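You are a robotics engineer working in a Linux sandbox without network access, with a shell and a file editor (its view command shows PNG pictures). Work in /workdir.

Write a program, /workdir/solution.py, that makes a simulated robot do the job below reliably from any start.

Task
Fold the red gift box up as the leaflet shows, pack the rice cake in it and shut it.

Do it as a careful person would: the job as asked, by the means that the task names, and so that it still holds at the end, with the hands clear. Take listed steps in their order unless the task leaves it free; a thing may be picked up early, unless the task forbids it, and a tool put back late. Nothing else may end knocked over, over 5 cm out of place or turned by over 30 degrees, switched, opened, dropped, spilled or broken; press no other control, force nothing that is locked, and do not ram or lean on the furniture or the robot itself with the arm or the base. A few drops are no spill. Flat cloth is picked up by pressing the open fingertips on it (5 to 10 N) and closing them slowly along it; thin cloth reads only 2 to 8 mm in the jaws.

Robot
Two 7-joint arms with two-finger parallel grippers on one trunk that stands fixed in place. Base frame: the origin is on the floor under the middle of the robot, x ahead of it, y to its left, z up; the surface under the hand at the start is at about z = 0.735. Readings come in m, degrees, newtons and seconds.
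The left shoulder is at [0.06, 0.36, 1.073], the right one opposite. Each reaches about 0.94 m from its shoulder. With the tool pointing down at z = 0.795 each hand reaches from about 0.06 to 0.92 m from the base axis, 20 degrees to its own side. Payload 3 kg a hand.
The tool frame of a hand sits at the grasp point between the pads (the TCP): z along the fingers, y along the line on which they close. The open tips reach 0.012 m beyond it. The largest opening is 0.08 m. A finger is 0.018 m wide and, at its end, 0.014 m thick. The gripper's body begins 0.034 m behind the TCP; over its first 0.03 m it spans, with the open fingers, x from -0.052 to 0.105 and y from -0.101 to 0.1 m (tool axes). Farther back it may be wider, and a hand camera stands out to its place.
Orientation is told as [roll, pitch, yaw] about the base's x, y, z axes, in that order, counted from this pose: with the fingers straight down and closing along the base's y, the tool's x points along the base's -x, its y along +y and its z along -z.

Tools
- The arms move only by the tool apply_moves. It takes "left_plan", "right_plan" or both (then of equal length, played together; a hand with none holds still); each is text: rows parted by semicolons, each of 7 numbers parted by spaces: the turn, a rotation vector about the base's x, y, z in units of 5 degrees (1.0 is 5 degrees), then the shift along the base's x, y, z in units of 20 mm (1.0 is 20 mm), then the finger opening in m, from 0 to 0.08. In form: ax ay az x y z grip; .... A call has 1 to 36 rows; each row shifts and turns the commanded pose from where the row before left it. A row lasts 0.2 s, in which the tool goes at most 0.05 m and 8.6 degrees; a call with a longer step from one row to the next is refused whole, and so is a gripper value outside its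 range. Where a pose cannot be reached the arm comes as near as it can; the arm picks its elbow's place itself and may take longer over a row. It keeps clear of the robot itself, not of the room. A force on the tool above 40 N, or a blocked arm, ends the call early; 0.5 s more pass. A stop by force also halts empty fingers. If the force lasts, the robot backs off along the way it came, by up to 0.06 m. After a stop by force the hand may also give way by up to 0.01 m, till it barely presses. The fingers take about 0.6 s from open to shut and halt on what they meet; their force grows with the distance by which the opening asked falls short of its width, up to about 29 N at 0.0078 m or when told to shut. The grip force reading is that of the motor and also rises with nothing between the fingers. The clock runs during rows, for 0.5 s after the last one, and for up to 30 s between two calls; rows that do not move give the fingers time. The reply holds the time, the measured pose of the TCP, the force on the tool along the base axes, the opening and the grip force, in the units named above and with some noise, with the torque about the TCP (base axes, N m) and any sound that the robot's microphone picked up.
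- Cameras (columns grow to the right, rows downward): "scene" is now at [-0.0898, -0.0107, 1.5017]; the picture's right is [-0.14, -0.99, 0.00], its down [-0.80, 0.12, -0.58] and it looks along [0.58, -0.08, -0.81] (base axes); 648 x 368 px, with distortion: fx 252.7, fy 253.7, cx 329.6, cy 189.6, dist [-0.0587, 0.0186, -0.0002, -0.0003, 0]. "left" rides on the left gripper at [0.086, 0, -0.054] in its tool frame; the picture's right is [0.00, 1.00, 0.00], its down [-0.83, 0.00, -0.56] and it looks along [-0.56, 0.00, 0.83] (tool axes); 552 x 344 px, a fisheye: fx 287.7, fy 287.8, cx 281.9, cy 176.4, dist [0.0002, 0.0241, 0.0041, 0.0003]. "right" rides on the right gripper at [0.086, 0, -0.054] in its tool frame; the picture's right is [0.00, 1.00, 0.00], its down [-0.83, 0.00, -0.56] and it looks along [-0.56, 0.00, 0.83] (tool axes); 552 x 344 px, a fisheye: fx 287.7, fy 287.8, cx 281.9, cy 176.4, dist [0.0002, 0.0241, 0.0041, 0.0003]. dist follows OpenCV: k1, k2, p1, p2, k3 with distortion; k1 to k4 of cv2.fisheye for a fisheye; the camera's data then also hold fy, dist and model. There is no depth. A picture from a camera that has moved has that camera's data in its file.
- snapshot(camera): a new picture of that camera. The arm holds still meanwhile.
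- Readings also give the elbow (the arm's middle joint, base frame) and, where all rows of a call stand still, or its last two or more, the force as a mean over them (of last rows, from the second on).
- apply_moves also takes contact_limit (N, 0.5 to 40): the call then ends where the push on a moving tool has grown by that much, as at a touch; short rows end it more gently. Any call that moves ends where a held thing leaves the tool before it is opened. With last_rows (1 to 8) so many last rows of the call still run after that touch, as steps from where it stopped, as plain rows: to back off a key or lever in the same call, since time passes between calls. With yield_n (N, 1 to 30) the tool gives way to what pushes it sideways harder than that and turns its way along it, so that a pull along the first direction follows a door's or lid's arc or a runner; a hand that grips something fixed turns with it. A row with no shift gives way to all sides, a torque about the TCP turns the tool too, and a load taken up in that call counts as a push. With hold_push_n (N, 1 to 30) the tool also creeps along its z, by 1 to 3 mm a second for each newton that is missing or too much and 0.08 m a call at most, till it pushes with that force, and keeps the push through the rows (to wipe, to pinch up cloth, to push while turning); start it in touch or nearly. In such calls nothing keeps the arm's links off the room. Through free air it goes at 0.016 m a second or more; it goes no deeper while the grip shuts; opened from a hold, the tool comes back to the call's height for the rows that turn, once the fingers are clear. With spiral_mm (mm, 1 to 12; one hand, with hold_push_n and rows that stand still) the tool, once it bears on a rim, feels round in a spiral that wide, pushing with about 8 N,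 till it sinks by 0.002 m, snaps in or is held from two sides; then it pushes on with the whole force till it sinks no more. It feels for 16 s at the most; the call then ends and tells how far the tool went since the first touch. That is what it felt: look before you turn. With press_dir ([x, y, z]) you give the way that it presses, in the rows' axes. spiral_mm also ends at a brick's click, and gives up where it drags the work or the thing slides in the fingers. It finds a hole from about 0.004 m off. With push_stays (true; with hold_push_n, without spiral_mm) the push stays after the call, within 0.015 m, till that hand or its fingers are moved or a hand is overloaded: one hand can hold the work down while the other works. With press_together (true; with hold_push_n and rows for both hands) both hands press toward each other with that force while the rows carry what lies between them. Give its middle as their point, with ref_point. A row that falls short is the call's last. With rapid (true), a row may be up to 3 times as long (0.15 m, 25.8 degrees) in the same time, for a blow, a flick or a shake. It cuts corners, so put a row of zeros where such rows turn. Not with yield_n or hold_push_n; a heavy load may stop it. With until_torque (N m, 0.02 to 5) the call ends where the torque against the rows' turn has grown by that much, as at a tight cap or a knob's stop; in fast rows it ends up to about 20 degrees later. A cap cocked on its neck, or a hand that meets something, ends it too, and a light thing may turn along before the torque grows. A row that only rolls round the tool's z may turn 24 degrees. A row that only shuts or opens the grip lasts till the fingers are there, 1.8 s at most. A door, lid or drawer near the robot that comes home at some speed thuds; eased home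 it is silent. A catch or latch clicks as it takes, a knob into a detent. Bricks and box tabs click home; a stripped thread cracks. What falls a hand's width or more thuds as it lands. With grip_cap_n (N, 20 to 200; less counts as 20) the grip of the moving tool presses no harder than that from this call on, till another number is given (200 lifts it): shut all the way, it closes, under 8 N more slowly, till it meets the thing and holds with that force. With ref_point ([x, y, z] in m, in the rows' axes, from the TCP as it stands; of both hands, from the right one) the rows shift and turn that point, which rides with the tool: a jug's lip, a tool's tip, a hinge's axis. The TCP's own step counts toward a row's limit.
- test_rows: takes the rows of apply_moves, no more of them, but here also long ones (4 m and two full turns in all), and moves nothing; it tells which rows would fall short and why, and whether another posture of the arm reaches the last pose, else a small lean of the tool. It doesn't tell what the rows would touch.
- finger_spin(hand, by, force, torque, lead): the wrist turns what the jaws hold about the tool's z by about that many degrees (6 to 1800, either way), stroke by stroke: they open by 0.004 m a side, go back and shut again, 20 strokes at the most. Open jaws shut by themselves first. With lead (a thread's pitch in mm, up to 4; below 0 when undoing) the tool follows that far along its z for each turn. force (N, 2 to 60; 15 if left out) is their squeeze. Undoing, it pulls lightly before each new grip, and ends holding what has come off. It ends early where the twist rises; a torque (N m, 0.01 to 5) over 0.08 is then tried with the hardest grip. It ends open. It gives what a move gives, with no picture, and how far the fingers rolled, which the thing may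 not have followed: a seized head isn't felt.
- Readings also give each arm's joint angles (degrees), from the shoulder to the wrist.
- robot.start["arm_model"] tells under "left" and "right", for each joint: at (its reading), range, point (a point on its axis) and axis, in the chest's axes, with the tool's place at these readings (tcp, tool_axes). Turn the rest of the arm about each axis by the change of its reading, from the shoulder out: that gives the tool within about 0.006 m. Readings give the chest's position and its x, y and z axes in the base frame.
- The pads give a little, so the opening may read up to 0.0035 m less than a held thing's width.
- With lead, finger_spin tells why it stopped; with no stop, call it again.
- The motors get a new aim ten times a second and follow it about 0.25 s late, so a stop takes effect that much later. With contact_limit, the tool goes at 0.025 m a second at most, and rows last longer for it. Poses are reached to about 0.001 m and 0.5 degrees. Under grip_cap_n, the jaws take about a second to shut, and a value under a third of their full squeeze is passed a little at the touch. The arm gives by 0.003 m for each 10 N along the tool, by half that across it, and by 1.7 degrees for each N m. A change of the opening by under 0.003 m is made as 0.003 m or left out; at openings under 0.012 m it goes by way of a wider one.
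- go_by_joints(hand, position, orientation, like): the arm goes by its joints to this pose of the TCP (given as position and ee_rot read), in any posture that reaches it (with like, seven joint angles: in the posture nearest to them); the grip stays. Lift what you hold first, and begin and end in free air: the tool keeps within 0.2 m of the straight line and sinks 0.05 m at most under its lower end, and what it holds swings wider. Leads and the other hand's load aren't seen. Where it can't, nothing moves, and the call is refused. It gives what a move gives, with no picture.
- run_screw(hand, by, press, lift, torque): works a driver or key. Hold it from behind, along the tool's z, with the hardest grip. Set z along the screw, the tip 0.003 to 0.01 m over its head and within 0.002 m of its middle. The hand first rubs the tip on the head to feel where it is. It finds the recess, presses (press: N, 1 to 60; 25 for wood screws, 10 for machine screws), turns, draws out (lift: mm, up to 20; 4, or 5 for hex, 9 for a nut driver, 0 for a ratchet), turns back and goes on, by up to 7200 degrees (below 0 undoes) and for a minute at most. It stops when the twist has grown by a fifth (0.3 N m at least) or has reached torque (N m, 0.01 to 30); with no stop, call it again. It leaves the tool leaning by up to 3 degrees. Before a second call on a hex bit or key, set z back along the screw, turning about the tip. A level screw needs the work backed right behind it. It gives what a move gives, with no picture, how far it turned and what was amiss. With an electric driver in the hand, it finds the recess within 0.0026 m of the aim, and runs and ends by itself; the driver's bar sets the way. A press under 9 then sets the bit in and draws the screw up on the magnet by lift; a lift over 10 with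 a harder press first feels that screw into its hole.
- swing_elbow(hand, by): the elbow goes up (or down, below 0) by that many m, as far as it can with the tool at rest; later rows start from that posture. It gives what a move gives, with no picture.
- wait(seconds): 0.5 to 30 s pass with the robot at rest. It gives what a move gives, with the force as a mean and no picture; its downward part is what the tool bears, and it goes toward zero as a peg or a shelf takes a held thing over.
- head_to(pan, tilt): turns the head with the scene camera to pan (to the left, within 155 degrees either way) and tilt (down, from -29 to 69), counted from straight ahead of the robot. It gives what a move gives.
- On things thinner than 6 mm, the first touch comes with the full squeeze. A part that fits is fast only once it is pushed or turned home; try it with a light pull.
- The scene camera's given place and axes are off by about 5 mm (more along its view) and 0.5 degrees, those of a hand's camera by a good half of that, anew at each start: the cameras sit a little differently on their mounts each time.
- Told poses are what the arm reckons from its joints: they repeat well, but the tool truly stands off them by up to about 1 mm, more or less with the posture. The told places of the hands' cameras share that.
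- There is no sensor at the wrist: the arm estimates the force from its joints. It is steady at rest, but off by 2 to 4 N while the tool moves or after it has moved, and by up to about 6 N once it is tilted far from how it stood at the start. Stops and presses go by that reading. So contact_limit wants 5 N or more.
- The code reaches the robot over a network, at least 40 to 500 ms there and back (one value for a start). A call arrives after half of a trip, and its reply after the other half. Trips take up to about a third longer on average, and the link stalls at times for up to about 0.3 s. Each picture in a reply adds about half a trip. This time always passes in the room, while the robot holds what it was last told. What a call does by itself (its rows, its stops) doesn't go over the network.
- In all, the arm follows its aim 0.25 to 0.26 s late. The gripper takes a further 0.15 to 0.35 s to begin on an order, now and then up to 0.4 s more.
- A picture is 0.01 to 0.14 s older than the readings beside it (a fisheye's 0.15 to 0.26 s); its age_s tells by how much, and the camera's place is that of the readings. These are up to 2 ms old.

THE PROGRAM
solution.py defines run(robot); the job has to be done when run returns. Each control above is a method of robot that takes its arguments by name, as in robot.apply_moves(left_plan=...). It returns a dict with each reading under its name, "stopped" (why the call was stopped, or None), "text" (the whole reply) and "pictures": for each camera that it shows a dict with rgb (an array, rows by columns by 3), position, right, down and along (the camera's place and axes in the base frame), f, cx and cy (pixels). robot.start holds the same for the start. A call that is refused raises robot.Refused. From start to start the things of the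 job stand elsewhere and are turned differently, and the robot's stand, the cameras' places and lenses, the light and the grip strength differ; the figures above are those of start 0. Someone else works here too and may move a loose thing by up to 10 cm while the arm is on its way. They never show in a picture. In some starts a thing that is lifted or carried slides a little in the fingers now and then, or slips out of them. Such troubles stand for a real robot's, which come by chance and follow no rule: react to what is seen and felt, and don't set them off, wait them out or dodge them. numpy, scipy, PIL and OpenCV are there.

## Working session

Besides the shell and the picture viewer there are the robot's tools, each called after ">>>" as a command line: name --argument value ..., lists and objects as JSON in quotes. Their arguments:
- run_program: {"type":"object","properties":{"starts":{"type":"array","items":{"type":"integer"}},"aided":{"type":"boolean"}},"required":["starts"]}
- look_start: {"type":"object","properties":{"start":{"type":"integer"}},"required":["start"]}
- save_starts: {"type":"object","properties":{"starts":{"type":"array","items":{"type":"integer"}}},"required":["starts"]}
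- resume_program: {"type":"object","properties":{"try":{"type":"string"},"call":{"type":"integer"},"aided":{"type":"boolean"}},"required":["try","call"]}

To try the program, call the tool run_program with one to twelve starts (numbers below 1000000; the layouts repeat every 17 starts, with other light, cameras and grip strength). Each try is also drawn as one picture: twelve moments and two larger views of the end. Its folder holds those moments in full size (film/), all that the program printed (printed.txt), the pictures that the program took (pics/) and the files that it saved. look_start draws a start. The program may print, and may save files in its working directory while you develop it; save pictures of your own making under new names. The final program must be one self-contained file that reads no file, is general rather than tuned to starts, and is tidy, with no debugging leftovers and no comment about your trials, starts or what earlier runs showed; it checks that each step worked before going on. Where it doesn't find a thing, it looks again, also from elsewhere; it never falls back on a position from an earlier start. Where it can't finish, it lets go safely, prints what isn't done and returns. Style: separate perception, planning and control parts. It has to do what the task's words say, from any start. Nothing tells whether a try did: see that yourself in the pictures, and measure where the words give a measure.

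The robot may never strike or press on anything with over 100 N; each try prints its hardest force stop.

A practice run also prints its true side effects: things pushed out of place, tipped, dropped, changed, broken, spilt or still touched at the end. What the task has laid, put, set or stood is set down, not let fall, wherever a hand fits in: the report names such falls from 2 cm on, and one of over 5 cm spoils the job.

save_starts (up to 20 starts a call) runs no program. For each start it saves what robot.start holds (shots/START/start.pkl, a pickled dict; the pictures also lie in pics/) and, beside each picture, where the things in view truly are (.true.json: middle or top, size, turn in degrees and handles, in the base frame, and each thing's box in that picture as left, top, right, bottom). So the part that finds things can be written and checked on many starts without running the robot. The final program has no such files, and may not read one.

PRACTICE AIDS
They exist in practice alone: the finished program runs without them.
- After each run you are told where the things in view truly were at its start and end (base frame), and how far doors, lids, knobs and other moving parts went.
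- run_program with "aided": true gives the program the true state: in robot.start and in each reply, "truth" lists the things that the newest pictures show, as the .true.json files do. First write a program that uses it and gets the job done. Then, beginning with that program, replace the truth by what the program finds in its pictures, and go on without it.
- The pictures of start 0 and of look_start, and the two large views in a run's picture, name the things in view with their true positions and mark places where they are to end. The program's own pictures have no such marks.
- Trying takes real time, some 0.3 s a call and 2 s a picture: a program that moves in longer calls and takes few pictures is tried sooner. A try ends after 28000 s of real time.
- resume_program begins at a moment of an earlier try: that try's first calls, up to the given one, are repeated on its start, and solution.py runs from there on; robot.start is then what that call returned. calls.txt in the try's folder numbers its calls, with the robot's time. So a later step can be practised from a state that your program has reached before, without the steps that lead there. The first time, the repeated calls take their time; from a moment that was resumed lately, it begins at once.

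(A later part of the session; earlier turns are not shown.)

```bash
cd /workdir; cat src/c_plan.py
```

```text
# ---------------------------------------------------------------------------------------------
# Planning
# ---------------------------------------------------------------------------------------------

CARD = 2.8
HALF_WIDTH, HALF_LENGTH, WALL = 46.5, 98.3, 59.0
FRONT, BACK = (-HALF_WIDTH, CARD / 2), (HALF_WIDTH, CARD / 2)  # (u, z) of the two long creases


def attitude(yaw=0.0, back=0.0, side=0.0):
    """Tool axes. At yaw 0 the jaws close along v with the camera in front; the wrist leans to +u by back, to +v by side."""
    return turn("y", back) @ turn("x", -side) @ turn("z", yaw) @ FINGERS_DOWN


def put(spot, point, axes, gap):
    """The pose that brings a spot of the tool to a point."""
    return Pose(np.asarray(point, float) - axes @ np.asarray(spot, float), axes, gap)


def pad(finger, point, axes, gap):
    """The end of the pad of the finger on the tool's +y (1) or -y (-1) side is at the point."""
    return put((0, finger * gap / 2, TIP), point, axes, gap)


def tips(point, axes, gap):
    """The fingertips stand on the point, with their lowest corner at its height."""
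    corners = np.array([(x, y, z) for x, z in ((-9, 8.5), (-5.5, TIP), (5.5, TIP), (9, 8.5))
                        for y in (-gap / 2 - 13, gap / 2 + 13)])
    pose = put((0, 0, TIP), point, axes, gap)
    return shifted(pose, z=point[2] - (corners @ axes[2] + pose.point[2]).min())


def shifted(pose, u=0.0, v=0.0, z=0.0):
    return pose._replace(point=pose.point + (u, v, z))


def drawn_back(pose, distance):
    return pose._replace(point=pose.point - distance * pose.axes[:, 2])


def at_height(pose, z):
    return shifted(pose, z=z - pose.point[2])


def about(crease, radius, elevation, v):
    """A point at that radius from a long crease; elevation counts from +u."""
    c, s = cos_sin(elevation)
    return np.array([crease[0] + radius * c, v, crease[1] + radius * s])


def slide_forward(distance):
    """Both hands push the far edges of the lid wings."""
    def pushers(u, z):
        return dict(left=tips((u, 110, z), attitude(-90, back=-12), 4), right=tips((u, -110, z), attitude(90, back=-12), 4))
    touch = 197
    return [fly(**pushers(touch + 6, 60)), beat(BRISK, **pushers(touch + 6, 8)), beat(SLOW, **pushers(touch + 6, -0.6)),
            beat(7, **pushers(touch - distance, -0.6)), beat(BRISK, **pushers(touch - distance + 4, 20))]


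def swung(pose, pivot, axis, angle):
    """The pose after a turn about a line through the pivot."""
    swing = turn(axis, angle)
    return Pose(swing @ (pose.point - pivot) + pivot, swing @ pose.axes, pose.gap)


def wall_grip(angle, v, gap=0, reach=40):
    """Jaws astride the front wall, which stands at that angle from flat."""
    return Pose(about(FRONT, reach, 180 - angle, v), attitude(-90, back=angle - 90), gap)


def front_scoop(u, z, back=-26, side=0):
    return pad(-1, (u, 18, z), attitude(-90, back, side), 24)


def floor_holder(u, z):
    return tips((u, -95, z), attitude(back=30), 76)


def scoop_arc(crease, radius, end):
    start = [front_scoop(-104, -3), front_scoop(-100, 0, -28), front_scoop(-97, 5, -32)]
    arc = [front_scoop(*about(crease, radius, 180 - a, 0)[::2], -32, np.interp(a, (25, 90), (0, 18))) for a in steps(600 / radius, end)]
    return start, arc


def ease_back_crease(now):
    """With the back wall held down, lifting the front edge off the board's step leaves the lid standing clear of the board."""
    start, arc = scoop_arc(BACK, 142, 52)
    down = [shifted(pose, u=-3) for pose in arc[::-1]] + [front_scoop(-110, -3)]
    return [fly(left=[at_height(now["left"], 70), front_scoop(-112, 40)],
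                right=[at_height(now["right"], 60), tips((120, -130, 50), attitude(45, back=15), 76), floor_holder(70, 30)]),
            beat(BRISK, left=front_scoop(-112, 6), right=floor_holder(70, 6)),
            beat(SLOW, left=front_scoop(-112, -3), right=floor_holder(70, -2)),
            beat(SLOW, left=start), beat(BRISK, left=arc), beat(BRISK, left=down),
            beat(BRISK, right=[floor_holder(70, 22), floor_holder(12, 22), floor_holder(12, 6)]), beat(SLOW, right=floor_holder(12, -4.5))]


def fold_front_wall():
    start, arc = scoop_arc(FRONT, 50, 132)
    return [beat(SLOW, left=start), beat(FOLD, left=arc), beat(rows=2),
            beat(BRISK, left=arc[::-1][:7] + [front_scoop(-90, 66, -32, 10)])]


def hold_side_flap():
    def holder(z):
        return tips((-4, 166, z), attitude(-90, side=24), 46)
    return [fly(left=[shifted(holder(90), u=-60, v=-30), holder(40)]), beat(BRISK, left=holder(6)), beat(SLOW, left=holder(-2))]


def fold_back_wall():
    def pusher(radius, elevation):
        return put((9, 0, TIP), about(BACK, radius, elevation, 20), attitude(back=18), 76)
    arc = [pusher(196, 9)] + [pusher(182, a) for a in steps(20, 140)]
    return [fly(right=[floor_holder(12, 30), shifted(pusher(208, 22), u=-90, v=-60, z=40), shifted(pusher(208, 22), z=25)]),
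            beat(BRISK, right=pusher(208, 9)),
            beat(FOLD, right=arc[:2]), beat(30, right=arc[2:]), beat(rows=2),
            beat(right=arc[::-1][:6] + [pusher(228, 72)])]


def take_front_wall(now, angle, v):
    grip = wall_grip(angle, v, 30, reach=32)
    return [fly(left=[at_height(now["left"], 100), drawn_back(grip, 70)], right=tips((60, -220, 200), attitude(), 76)),
            beat(BRISK, left=grip), beat(left=grip._replace(gap=0))]


def ear_point(end, wall, fold, along, up):
    """A point of the right ear of the front (-1) or back (1) wall: along from its hinge, up from the wall's foot."""
    (cw, sw), (cf, sf) = cos_sin(wall), cos_sin(fold)
    return np.array([end * (HALF_WIDTH + up * cw - along * sf * sw), -95 - along * cf, CARD / 2 + up * sw + along * sf * cw])


def fold_ear(end, wall):
    """The pad of the outer finger meets the free edge of the front (-1) or back (1) ear aslant and sweeps it round."""
    slant = 45 if end > 0 else 35
    axes = attitude(end * slant, back=-10 if end > 0 else 0, side=-6)

    def pusher(fold):
        along, up = np.interp(fold, (45, 90), (40, 32)), np.interp(fold, (45, 90), (30, 24))
        return pad(-1, ear_point(end, wall, fold, along, up) - (0, 0, 9), axes, 40)
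    c, s = cos_sin(slant)
    start = shifted(pusher(0), u=end * 12 * s, v=-12 * c)
    arc = [pusher(fold) for fold in steps(0, 130 if end > 0 else 122, 15)]
    return [fly(right=at_height(start, 95)), beat(BRISK, right=start), beat(FOLD, right=arc), beat(),
            beat(BRISK, right=arc[::-1][:5] + [shifted(arc[3], u=end * 4, v=-4)]), beat(right=at_height(arc[3], 95))]


def carry(now, u, v, yaw):
    return [beat(BRISK, left=shifted(swung(now["left"], np.zeros(3), "z", yaw), u, v))]


def beside(radius, elevation, inward=0.0, z=CARD / 2):
    """A point at that radius from a line along the right side; elevation counts from outward."""
    c, s = cos_sin(elevation)
    return np.array([0, -HALF_LENGTH + inward - radius * c, z + radius * s])


def raise_side(now, pivot, tilt):
    """The left hand tips the box about a line at v = pivot, so that the right one gets a pad under the side flap and folds it up."""
    def scoop(point):
        return pad(-1, point, attitude(side=-27), 44)
    tipped = swung(now["left"], np.array([0, pivot, 0]), "x", -tilt)
    arc = [scoop(beside(np.interp(a, (20, 90), (112, 100)), a)) for a in steps(16, 106)]
    return [fly(right=[at_height(now["right"], 100), scoop((0, -240, 70))]), beat(BRISK, left=tipped, right=scoop((0, -238, 12))),
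            beat(FOLD, right=scoop((0, -217, 14))), beat(FOLD, left=now["left"], right=arc[0]), beat(BRISK, right=arc), beat(),
            beat(BRISK, right=arc[::-1][:5] + [scoop(beside(135, 45))])]


def let_go_front(now):
    opened = now["left"]._replace(gap=30)
    return [beat(left=opened), beat(left=[drawn_back(opened, 50), tips((-20, 230, 170), attitude(-45), 40)])]


def lid_grip(wall, gap, low=False):
    """The left jaws astride the left edge of the lid, which stands in line with the back wall."""
    radius, v, lean = (121, 85, 45) if low else (129, 80, 50)
    return Pose(about(BACK, radius, wall, v), attitude(90, back=90 - wall, side=lean), gap)


def take_lid(now, wall, low=False):
    grip = lid_grip(wall, 50, low)
    return [fly(left=[at_height(now["left"], 190), drawn_back(grip, 70)]), beat(BRISK, left=grip), beat(left=grip._replace(gap=0))]


def set_gap(now, hand, gap):
    return [beat(**{hand: now[hand]._replace(gap=gap)})]


def retake_lid(wall):
    return [beat(FOLD, left=lid_grip(wall, 30)), beat(left=lid_grip(wall, 0))]


def swing_lid(now, angle):
    return [beat(FOLD, left=[swung(now["left"], about(BACK, 0, 0, 0), "y", -a) for a in steps(0, angle)[1:]])]


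def let_go_lid(now):
    opened = now["left"]._replace(gap=40)
    return [beat(left=opened), beat(left=drawn_back(opened, 70))]


def palm(u, v, z, lean=10, back=-23):
    """The inner edge of the right palm, where it meets the back of the rear finger, is at the point."""
    return put((-20, -25, -34), (u, v, z), attitude(90, back=back, side=-lean), 0)


def bar_side(now):
    """The palm lays the side flap over while the fingers right the front wall; the wall top then locks both ears.

    The hand leans toward the robot until it is down, or the wall's edge would jam on the finger's sloping back.
    """
    rise = [palm(-88, v, z, 14, 0) for v, z in ((-230, 58), (-204, 58), (-184, 76), (-160, 88), (-125, 88))]
    return [fly(right=[at_height(now["right"], 130), at_height(rise[0], 80)]), beat(BRISK, right=rise), beat(BRISK, right=palm(-98, -100, 86)),
            beat(FOLD, right=palm(-98, -77, 86)), beat(FOLD, right=palm(-44, -75, 89)), beat(FOLD, right=palm(-42, -72, 69, 5)),
            beat(SLOW, right=[palm(-37, -70, 65, 2, -10), palm(-35, -68, 62, 0, 0), palm(-35, -64, 55, 0, 0)]), beat()]


def lift_bar(now):
    return [beat(FOLD, right=shifted(now["right"], u=-12, z=3)), beat(BRISK, right=[palm(-64, -90, 100, 8, 0), palm(-75, -170, 130, 8, 0)])]


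ROLL_U = -15


def side_jaws(inward, z, side, gap):
    return put((0, 0, TIP), beside(0, 0, inward, z) + (ROLL_U, 0, 0), attitude(side=side), gap)


def roll_side(now):
    """The back of the inner finger rolls the flap over the ears, until the jaws stand astride the double wall."""
    def pusher(point):
        return put((0, 32 + 13, TIP), point + (ROLL_U, 0, 0), attitude(side=-15), 64)
    rise = [pusher(beside(104, a)) for a in steps(22, 88)]
    over = [pusher(beside(np.interp(a, (90, 180), (44, 50)), a, 3.4, 62)) for a in steps(100, 180, 20)]
    return [fly(right=[shifted(rise[0], v=-30, z=90), shifted(rise[0], v=-25)]), beat(BRISK, right=rise), beat(FOLD, right=over),
            beat(right=side_jaws(15, 47, -13, 48), rows=3), beat(FOLD, right=[side_jaws(17, 38, -10, 48), side_jaws(14, 22, 0, 48)])]


def seat_side():
    """The jaws swing the inner wall up against the ears and the palm comes down on the wall top."""
    return [beat(FOLD, right=side_jaws(5, 22, 0, 24), rows=3), beat(right=side_jaws(5, 22, 0, 10.5)), beat(2, right=side_jaws(3.4, 15.5, 0, 10.5))]


def latch_side(depth):
    """Clamping brings the tab over its slot; it goes home under the palm as the jaws let go."""
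    return [beat(right=side_jaws(3.4, 15.5, 0, 5)), beat(2, right=side_jaws(3.4, depth, 0, 5)), beat(right=side_jaws(3.4, depth, 0, 14)), beat()]


def clamp_side():
    return [beat(SLOW, right=side_jaws(3.4, 19, 0, 14)), beat(right=side_jaws(3.4, 19, 0, 0))]


def leave_side(now):
    opened = now["right"]._replace(gap=24)
    return [beat(right=opened), beat(BRISK, right=drawn_back(opened, 50)), beat(right=[shifted(drawn_back(opened, 80), v=-60), PARKED])]


LID, TUCK = 89.8, 52.0


def on_lid(wall, lid, along, depth, v):
    """A point along the lid from its hinge and at a depth in front of its inner face; lid counts from +u."""
    c, s = cos_sin(lid)
    return about(BACK, WALL, wall, v) + (along * c - depth * s, 0, along * s + depth * c)


PARKED = tips((0, -240, 170), attitude(70, side=-25), 40)


def park(now):
    return [beat(right=[at_height(now["right"], max(now["right"].point[2], 150)), PARKED])]


def push_lid_back(now, wall):
    def pusher(lid, depth=0):
        return put((-9, 0, TIP), on_lid(wall, lid, 116, depth, -50), attitude(), 0)
    arc = [pusher(lid) for lid in steps(wall, -12)]
    start = pusher(wall, 24)
    return [fly(right=[at_height(now["right"], 230), at_height(start, 230)]), beat(BRISK, right=start), beat(BRISK, right=arc), beat(),
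            beat(BRISK, right=[pusher(lid) for lid in steps(0, 60)] + [pusher(60, 30)]), beat(right=[shifted(pusher(60, 30), v=-130), PARKED])]


def take_open_lid(now, wall, lid):
    grip = Pose(on_lid(wall, lid, 62, 0, 85), attitude(90, back=90 - lid, side=45), 40)
    return [fly(left=[shifted(drawn_back(grip, 70), z=30), drawn_back(grip, 60)]), beat(BRISK, left=grip), beat(left=grip._replace(gap=0))]


def set_lid(now, wall, lid, stages):
    """The left hand, which holds the lid, takes the back wall and the lid through the stages, each a pair of angles."""
    def moved(to_wall, to_lid):
        pose = swung(now["left"], on_lid(wall, lid, 0, 0, 0), "y", lid - to_lid)
        return shifted(pose, *(on_lid(to_wall, lid, 0, 0, 0) - on_lid(wall, lid, 0, 0, 0)))
    stages = np.array([(wall, lid), *stages])
    return [beat(FOLD, left=[moved(*angles) for angles in np.linspace(a, b, 6)[1:]]) for a, b in zip(stages, stages[1:])]


CAKE_GRIP_HEIGHT, CAKE_TILT = 6, 14


def take_cake(gap):
    """In a frame at the middle of the cake, with v along it."""
    def jaws(z, gap):
        return Pose(np.array([0, 0, z], float), attitude(-90), gap)
    return [fly(left=jaws(110, 72)), beat(BRISK, left=jaws(CAKE_GRIP_HEIGHT, 72)), beat(left=jaws(CAKE_GRIP_HEIGHT, gap)), beat(rows=3),
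            beat(FOLD, left=jaws(30, gap)), beat(BRISK, left=jaws(120, gap))]


def lay_cake(gap):
    """The hand leans toward the robot to clear the lid, and goes down as far as the fingers fit between the walls."""
    low = Pose(np.array([7, 0, 45.0]), attitude(-90, back=-CAKE_TILT), gap)
    return [beat(30, left=shifted(low, u=-10, z=85)), beat(BRISK, left=shifted(low, z=40)), beat(FOLD, left=low), beat(left=low._replace(gap=48)),
            beat(BRISK, left=shifted(low._replace(gap=48), u=-10, z=70))]


def fold_wing(now, wall, lid):
    """The rear finger, reaching in from the side, sweeps the right wing round."""
    def pusher(depth, v):
        return put((-7, -30, TIP), on_lid(wall, lid, 54, depth, v), attitude(90, back=90 - lid, side=-52), 60)
    start = pusher(-25, -124)
    arc = [pusher(*spot) for spot in ((-3, -124), (18, -118), (32, -105), (38, -88), (35, -72), (30, -58))]
    clear = drawn_back(now["right"], 60)
    return [fly(right=[clear, tips((clear.point[0], -170, 170), attitude(45, side=-25), 60), drawn_back(start, 50)]), beat(BRISK, right=start), beat(FOLD, right=arc), beat(),
            beat(BRISK, right=[arc[4], arc[3], pusher(36, -125)]), beat(right=drawn_back(pusher(36, -125), 50))]


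def on_tuck(wall, lid, fold, radius, v):
    """A point on the outside of the tuck flap."""
    c, s = cos_sin(fold)
    return on_lid(wall, lid, LID + radius * c + CARD / 2 * s, radius * s - CARD / 2 * c, v)


def fold_tuck(wall, lid):
    """The front finger sweeps the tuck flap over; the other one stays behind the lid."""
    def pusher(fold):
        behind = np.interp(lid + fold, (150, 190), (13, 0))
        return put((0, -38 - behind, TIP), on_tuck(wall, lid, fold, 38, 30), attitude(-90), 76)
    arc = [pusher(fold) for fold in steps(0, 130, 15)]
    start = shifted(arc[0], u=14)
    return [fly(left=[shifted(start, v=150, z=50), shifted(start, z=50)]), beat(BRISK, left=start), beat(FOLD, left=arc), beat(),
            beat(BRISK, left=[pusher(100), pusher(70), shifted(pusher(70), z=25)])]


def take_side_wall(now):
    grip = Pose(np.array([-29, 95, 51.0]), attitude(back=-38), 28)
    return [fly(left=[shifted(now["left"], u=-40, v=110), drawn_back(grip, 110), drawn_back(grip, 50)]), beat(BRISK, left=grip), beat(left=grip._replace(gap=0))]


def mirror(pose):
    flip = np.diag([1.0, -1.0, 1.0])
    return Pose(flip @ pose.point, flip @ pose.axes @ flip, pose.gap)


def both(step, way, rows=1):
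    """The right hand goes the way, and the left one its mirror image."""
    return beat(step, rows, right=way, left=[mirror(pose) for pose in way])


def wing_jaws(wall, lid, outward=0.0):
    """The right hand is astride the lid's right edge: the outer fingertip presses the wing in, the inner one lies on the lid."""
    axes = turn("y", 90 - lid) @ turn("z", -45) @ attitude(back=45)
    return pad(-1, on_lid(wall, lid, 58, 22, -84 - outward), axes, 35)


def take_wings(wall, lid):
    near = wing_jaws(wall, lid, 22)
    return [both(FAST, [drawn_back(near, 50)])._replace(free=True), both(BRISK, [near]), both(SLOW, [wing_jaws(wall, lid)])]


def wings_in(wall, start, end):
    return [both(SLOW + 2, [wing_jaws(wall, lid) for lid in steps(start, end, 8)[1:]])]


def let_go_wings(wall, lid):
    return [both(FOLD, [wing_jaws(wall, lid, 4), drawn_back(wing_jaws(wall, lid - 20, 8), 15)]), both(FAST, [drawn_back(wing_jaws(wall, lid - 20, 20), 60)]),
            beat(left=mirror(PARKED))]


RIDGE_GAP = 31


def ridge_jaws(wall, lid, fold, lean, gap, radius=34):
    """The right hand is astride the ridge between lid and tuck flap, with its front pad's end on the flap."""
    return pad(1, on_tuck(wall, lid, fold, radius, -15), attitude(90, back=-lean), gap)


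def astride_ridge(wall, lid, fold, radius=38):
    """Both pads' ends lie at the same distance from the ridge."""
    return ridge_jaws(wall, lid, fold, lid + fold / 2 - 180, 2 * radius * cos_sin(fold / 2)[0] + CARD, radius)


def take_ridge(now, wall, lid):
    start = astride_ridge(wall, lid, 66)
    return [fly(right=[drawn_back(start, 50)]), beat(BRISK, right=drawn_back(start, 8)), beat(SLOW, right=astride_ridge(wall, 138, 72))] + [
        beat(SLOW, 2, right=astride_ridge(wall, *angles)) for angles in ((140, 85), (141, 98), (142, 112), (143, 126))]


def lower_lid(wall):
    return [beat(SLOW, 2, right=ridge_jaws(wall, 144, 128, 28, RIDGE_GAP)), beat(SLOW, right=ridge_jaws(wall, 153, 126, 28, RIDGE_GAP))]


def tuck_in(wall):
    """The front finger stays over the front wall and guides the flap in, while the hand rocks back and its rear finger pushes the lid down."""
    def jaws(lid, fold, lean):
        radius = (RIDGE_GAP * cos_sin(180 - lid + lean)[1] - CARD / 2) / cos_sin(fold)[1]
        return ridge_jaws(wall, lid, fold, lean, RIDGE_GAP, radius)
    return [beat(SLOW, right=[jaws(*stage) for stage in ((158, 116, 24), (163, 106, 15), (168, 99, 6), (174, 94, -4))])]


def press_lid(now, z):
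    """Without leaving the lid, the fingertips slide to its front edge and press it home."""
    def presser(u, z):
        return tips((u, -15, z), attitude(90, back=0), RIDGE_GAP)
    return [beat(2, right=presser(-22, 64)), beat(2, right=presser(-22, z)), beat(rows=2), beat(SLOW, right=presser(-22, 68)), beat(BRISK, right=presser(-22, 110))]
```

```bash
cd /workdir; cat dev/r11.py dev/real.py dev/build.py dev/go.py
```

```text
def part1(t):
    t.a.spread_elbows()
    t.do(slide_forward,40); t.loc(); t.snap('left','right')
    t.do(ease_back_crease,later=fold_front_wall()); t.do(fold_front_wall); t.loc(); t.snap('left','right'); t.do(hold_side_flap); t.do(fold_back_wall); t.loc(); t.snap('right')
    t.do(take_front_wall,62,70); t.loc()
    t.do(carry,np.clip(450-t.f0.origin[0],-10,30)-t.f0.from_base(t.f.origin)[0],-30,0); t.loc(); t.snap('left','right'); t.save('walls')
    A=t.angles(); t.do(fold_ear,1,A['B']+3); t.do(fold_ear,-1,A['F']); t.do(raise_side,224,4); t.loc(); t.snap('right')
    t.B=B=t.angles()['B']+3; t.do(take_lid,B,side=-1,later=[beat(left=lid_grip(88,0))]); t.do(let_go_front); t.loc(); t.snap('left','right'); t.save('lid')
    t.do(fold_ear,-1,62,side=-1); t.do(fold_ear,1,B+1,side=-1)
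    t.do(set_gap,'left',30,side=-1); t.loc(); t.snap('left','right'); t.do(retake_lid,B,side=-1)
    t.do(raise_side,98,6.5,side=-1); t.save('flaps')
def latch(t,side):
    t.a.heard=''; t.do(seat_side,side=side,each=True)
    for depth in (13.5,12,11):
        t.do(latch_side,depth,side=side,each=True)
        if 'click' in t.a.heard: break
    t.do(clamp_side,side=side)
def part2(t,lid=85):
    t.do(swing_lid,lid-t.B,side=-1); t.loc(); t.snap(); t.save('swung')
    t.do(bar_side,side=-1); t.loc(); t.snap('left','right')
    t.do(let_go_lid,side=-1); t.snap('right')
    t.do(roll_side); t.loc(); latch(t,1); t.do(leave_side); t.snap('right'); t.loc()
    t.do(take_lid,t.angles()['B'],True,side=-1); t.do(lift_bar,side=-1); t.loc(); t.snap('left','right'); t.save('half')
    t.do(roll_side,side=-1); t.loc(); latch(t,-1); t.loc(); t.snap(); t.save('body')
def cake_frame(t):
    c=t.cake(); yaw=(c['yaw']-t.f.yaw)%180-90
    return Frame(np.array(c['centre'])*1000,t.f.yaw+yaw)
def part3(t,**k):
    t.do(let_go_lid,side=-1); t.loc(); t.do(push_lid_back,t.angles()['B'],each=[4],**k)
    t.do(leave_side,side=-1); t.loc(); t.snap('right','left')
    f=t.f; t.f=cake_frame(t); t.do(take_cake,34.2); t.f=f; t.snap('left')
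    t.do(lay_cake,34.2,each=[3,4],**k); t.do(park,side=-1); t.snap('right','left'); t.loc(); t.save('cake')
def part4(t,**k):
    A=t.angles(); B=A['B']; L=B+A['Lid']
    t.do(take_open_lid,B,L,side=-1,later=[beat(left=lid_grip(115,0,True))],**k); t.loc()
    t.do(set_lid,B,L,[(88,116),(88,92)],side=-1,each=True,**k); t.loc(); t.snap('right','left'); t.save('up')
    A=t.angles(); B=A['B']; L=B+A['Lid']
    t.do(fold_wing,B,L,side=-1,**k); t.do(fold_tuck,B,L,each=[4],**k); t.loc(); t.snap('right','left'); t.save('tuck')
    t.do(take_side_wall,**k); t.do(let_go_lid,side=-1); t.loc(); t.snap('right','left'); A=t.angles(); B=A['B']; L=B+A['Lid']
    t.do(fold_wing,B,L+3,each=[4],**k); t.loc(); t.snap('right','left'); t.save('wings')
def part5(t,**k):
    t.do(park); t.do(leave_side,side=-1); t.loc(); t.snap('left','right'); A=t.angles(); B=A['B']; L=B+A['Lid']
    t.do(take_wings,B,L,later=wings_in(B,L,147),**k); t.do(wings_in,B,L,120,**k); t.snap('left'); t.do(wings_in,B,120,147,**k); t.do(let_go_wings,B,147,**k); t.loc(); t.snap(); t.save('in')
def part6(t,**k):
    A=t.angles(); B=A['B']; L=B+A['Lid']
    t.do(take_ridge,B,L,each=[3,4,5,6],later=lower_lid(B),**k); t.snap('left','right'); t.save('ridge')
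    t.do(lower_lid,B,each=True,**k); t.snap('left'); t.do(tuck_in,B,**k); t.do(press_lid,59,each=[1,3],**k); t.snap()
def fake(t,F=88,B=87):
    r=t.r
    for n,a in dict(F=F,B=B,lfe=90,lbe=90,rfe=90,rbe=90,lo=90,lt=90,li=90,ro=90,rt=90,ri=90).items():
        i=r.names.index(n); r.d.qpos[r.qa[i]]=np.radians(a); r.mx[i]=130; r.creep[i]=58
    r.latched={'l','r'}; r.advance(0.3); t.a.reply=r.reply(None)
def script(t): part1(t); part2(t); part3(t); part4(t); part5(t); part6(t)

# ---- development driver ----
import json
def print(*a): open('out.txt','a').write(' '.join(map(str,a))+'\n')
np.set_printoptions(precision=0,suppress=True,linewidth=200)
LONG={'F':'front wall','B':'back wall','Lid':'lid','T':'tuck flap'}
for n,w in (('l','left'),('r','right')):
    LONG.update({n+'fe':w+' front ear',n+'be':w+' back ear',n+'w':w+' lid wing',n+'o':w+' outer wall',n+'t':w+' wall top',n+'i':w+' inner wall'})
SH={'red gift box '+v:k for k,v in LONG.items()}
class Spy:
    def __init__(s,robot):
        s.robot=robot; s.start=robot.start; s.Refused=robot.Refused; s.n=RESUME['n'] if RESUME else 0; s.things={}; s.notes=[]; s.see(robot.start); s.last=robot.start
    def see(s,r):
        for t in r.get('truth',[]): s.things[t['name']]=t
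    def __getattr__(s,name):
        def call(**k):
            r=getattr(s.robot,name)(**k); s.n+=1; s.see(r); s.last=r; s.notes+=['HOP']*(name in('go_by_joints','swing_elbow'))
            for l in r['text'].split('\n'):
                key=l.split(':')[0]
                if not(key.startswith(('left_','right_','chest','head','time_s','stopped','stops so')) or 'allow a turn' in key): s.notes.append(l[:230])
            open('log.jsonl','a').write(json.dumps({'n':s.n,'call':name,**{k:v for k,v in r.items() if k not in('pictures','arm_model')}},default=lambda a:a.tolist())+'\n')
            return r
        return call
    def frame(s):
        b=s.things['red gift box']; return Frame((b['centre'][0]*1000,b['centre'][1]*1000,744),b['yaw']+90)
    was={}
    def remember(s,A): s.was={k:(v if abs(v-s.was.get(k,0))>1.5 else s.was.get(k,0)) for k,v in A.items()}; return ''
    def line(s,f):
        g=s.frame(); A={SH[k]:t['now'] for k,t in s.things.items() if k in SH}
        return 'd%s y%.0f t%d | %s'%(f.from_base(g.origin)[:2],g.yaw-f.yaw,s.things['red gift box']['tilt'],' '.join('%s=%.0f'%(k,A[k]) for k in LONG if abs(A.get(k,0)-s.was.get(k,0))>1.5 or k in 'FB' and A.get(k,0)>5))+s.remember(A)
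class T:
    def __init__(s,robot):
        s.r=Spy(robot); s.a=Arms(s.r)
        if RESUME:
            s.f=Frame(*RESUME['f']); s.f0=Frame(*RESUME['f0']); s.a.aim={h:Pose(np.array(p),np.array(R),g) for h,(p,R,g) in RESUME['aim'].items()}
        else: s.f0=s.f=s.r.frame()
    def now(s,f): return s.a.aimed(f)
    def angles(s): return {SH[k]:t['now'] for k,t in s.r.things.items() if k in SH}
    def cake(s): return s.r.things['rice cake']
    def loc(s): s.f=s.r.frame(); s.keep()
    def keep(s):
        open('state.jsonl','a').write(json.dumps({'n':s.r.n,'f':[s.f.origin,s.f.yaw],'f0':[s.f0.origin,s.f0.yaw],'aim':s.a.aim},default=lambda a:a.tolist())+'\n')
    def save(s,n): pass
    def sheet(s,*a): pass
    def snap(s,*cams):
        for c in cams or ('scene','left','right'): s.r.snapshot(camera=c)
        s.keep()
    def do(s,plan,*args,side=1,film=None,views=None,each=False,**kw):
        f=s.f.mirrored(side); beats=plan(s.now(f),*args) if 'now' in plan.__code__.co_varnames[:1] else plan(*args)
        cuts=list(range(len(beats)+1)) if each is True else [0,*(each or []),len(beats)]
        for i,j in zip(cuts,cuts[1:]):
            err=''; s.r.notes=[]
            try: s.a.play(f,beats[i:j],**{**kw,'later':beats[j:]+list(kw.get('later',[]))})
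            except Trouble as e: err=' TROUBLE '+str(e)[:200]
            R=s.a.reply
            print('%d %s.%d t=%.0f %s | %s %s%s'%(s.r.n,plan.__name__,j-1,R['time_s'],s.r.line(s.f),' '.join('%s%s g%.0f'%(h[0],np.array(R[h+'_force'])@s.f.axes,R[h+'_finger_gap']*1000) for h in HANDS),' '.join(s.r.notes),err)); s.keep()
            if err and 'held thing' not in err: s.snap(); raise SystemExit
def run(robot):
    try: script(T(robot))
    except SystemExit: pass
"""build.py exp.py [run call]: solution.py = src + driver + experiment"""
import sys,os,json
s=''.join(open('/workdir/src/'+f).read() for f in sorted(os.listdir('/workdir/src')) if f.endswith('.py'))
if len(sys.argv)>1:
    R=None
    if len(sys.argv)>2: R=[r for r in map(json.loads,open(sys.argv[2]+'/state.jsonl')) if r['n']==int(sys.argv[3])][-1]
    s+='\nRESUME=%r\n'%R+open('/workdir/dev/real.py').read()+open(sys.argv[1]).read()
compile(s,'s','exec'); open('/workdir/solution.py','w').write(s)
exec(open('/workdir/dev/off.py').read())
exec(open(sys.argv[1]).read())
for s in sys.argv[2:]:
    t=T(int(s),verbose=len(sys.argv)==3); script(t)
    if not t.verbose: print(s,' '.join('%s=%.0f'%kv for kv in angles(t.a.reply).items()),{k:v for k,v in t.flags.items() if v})
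```

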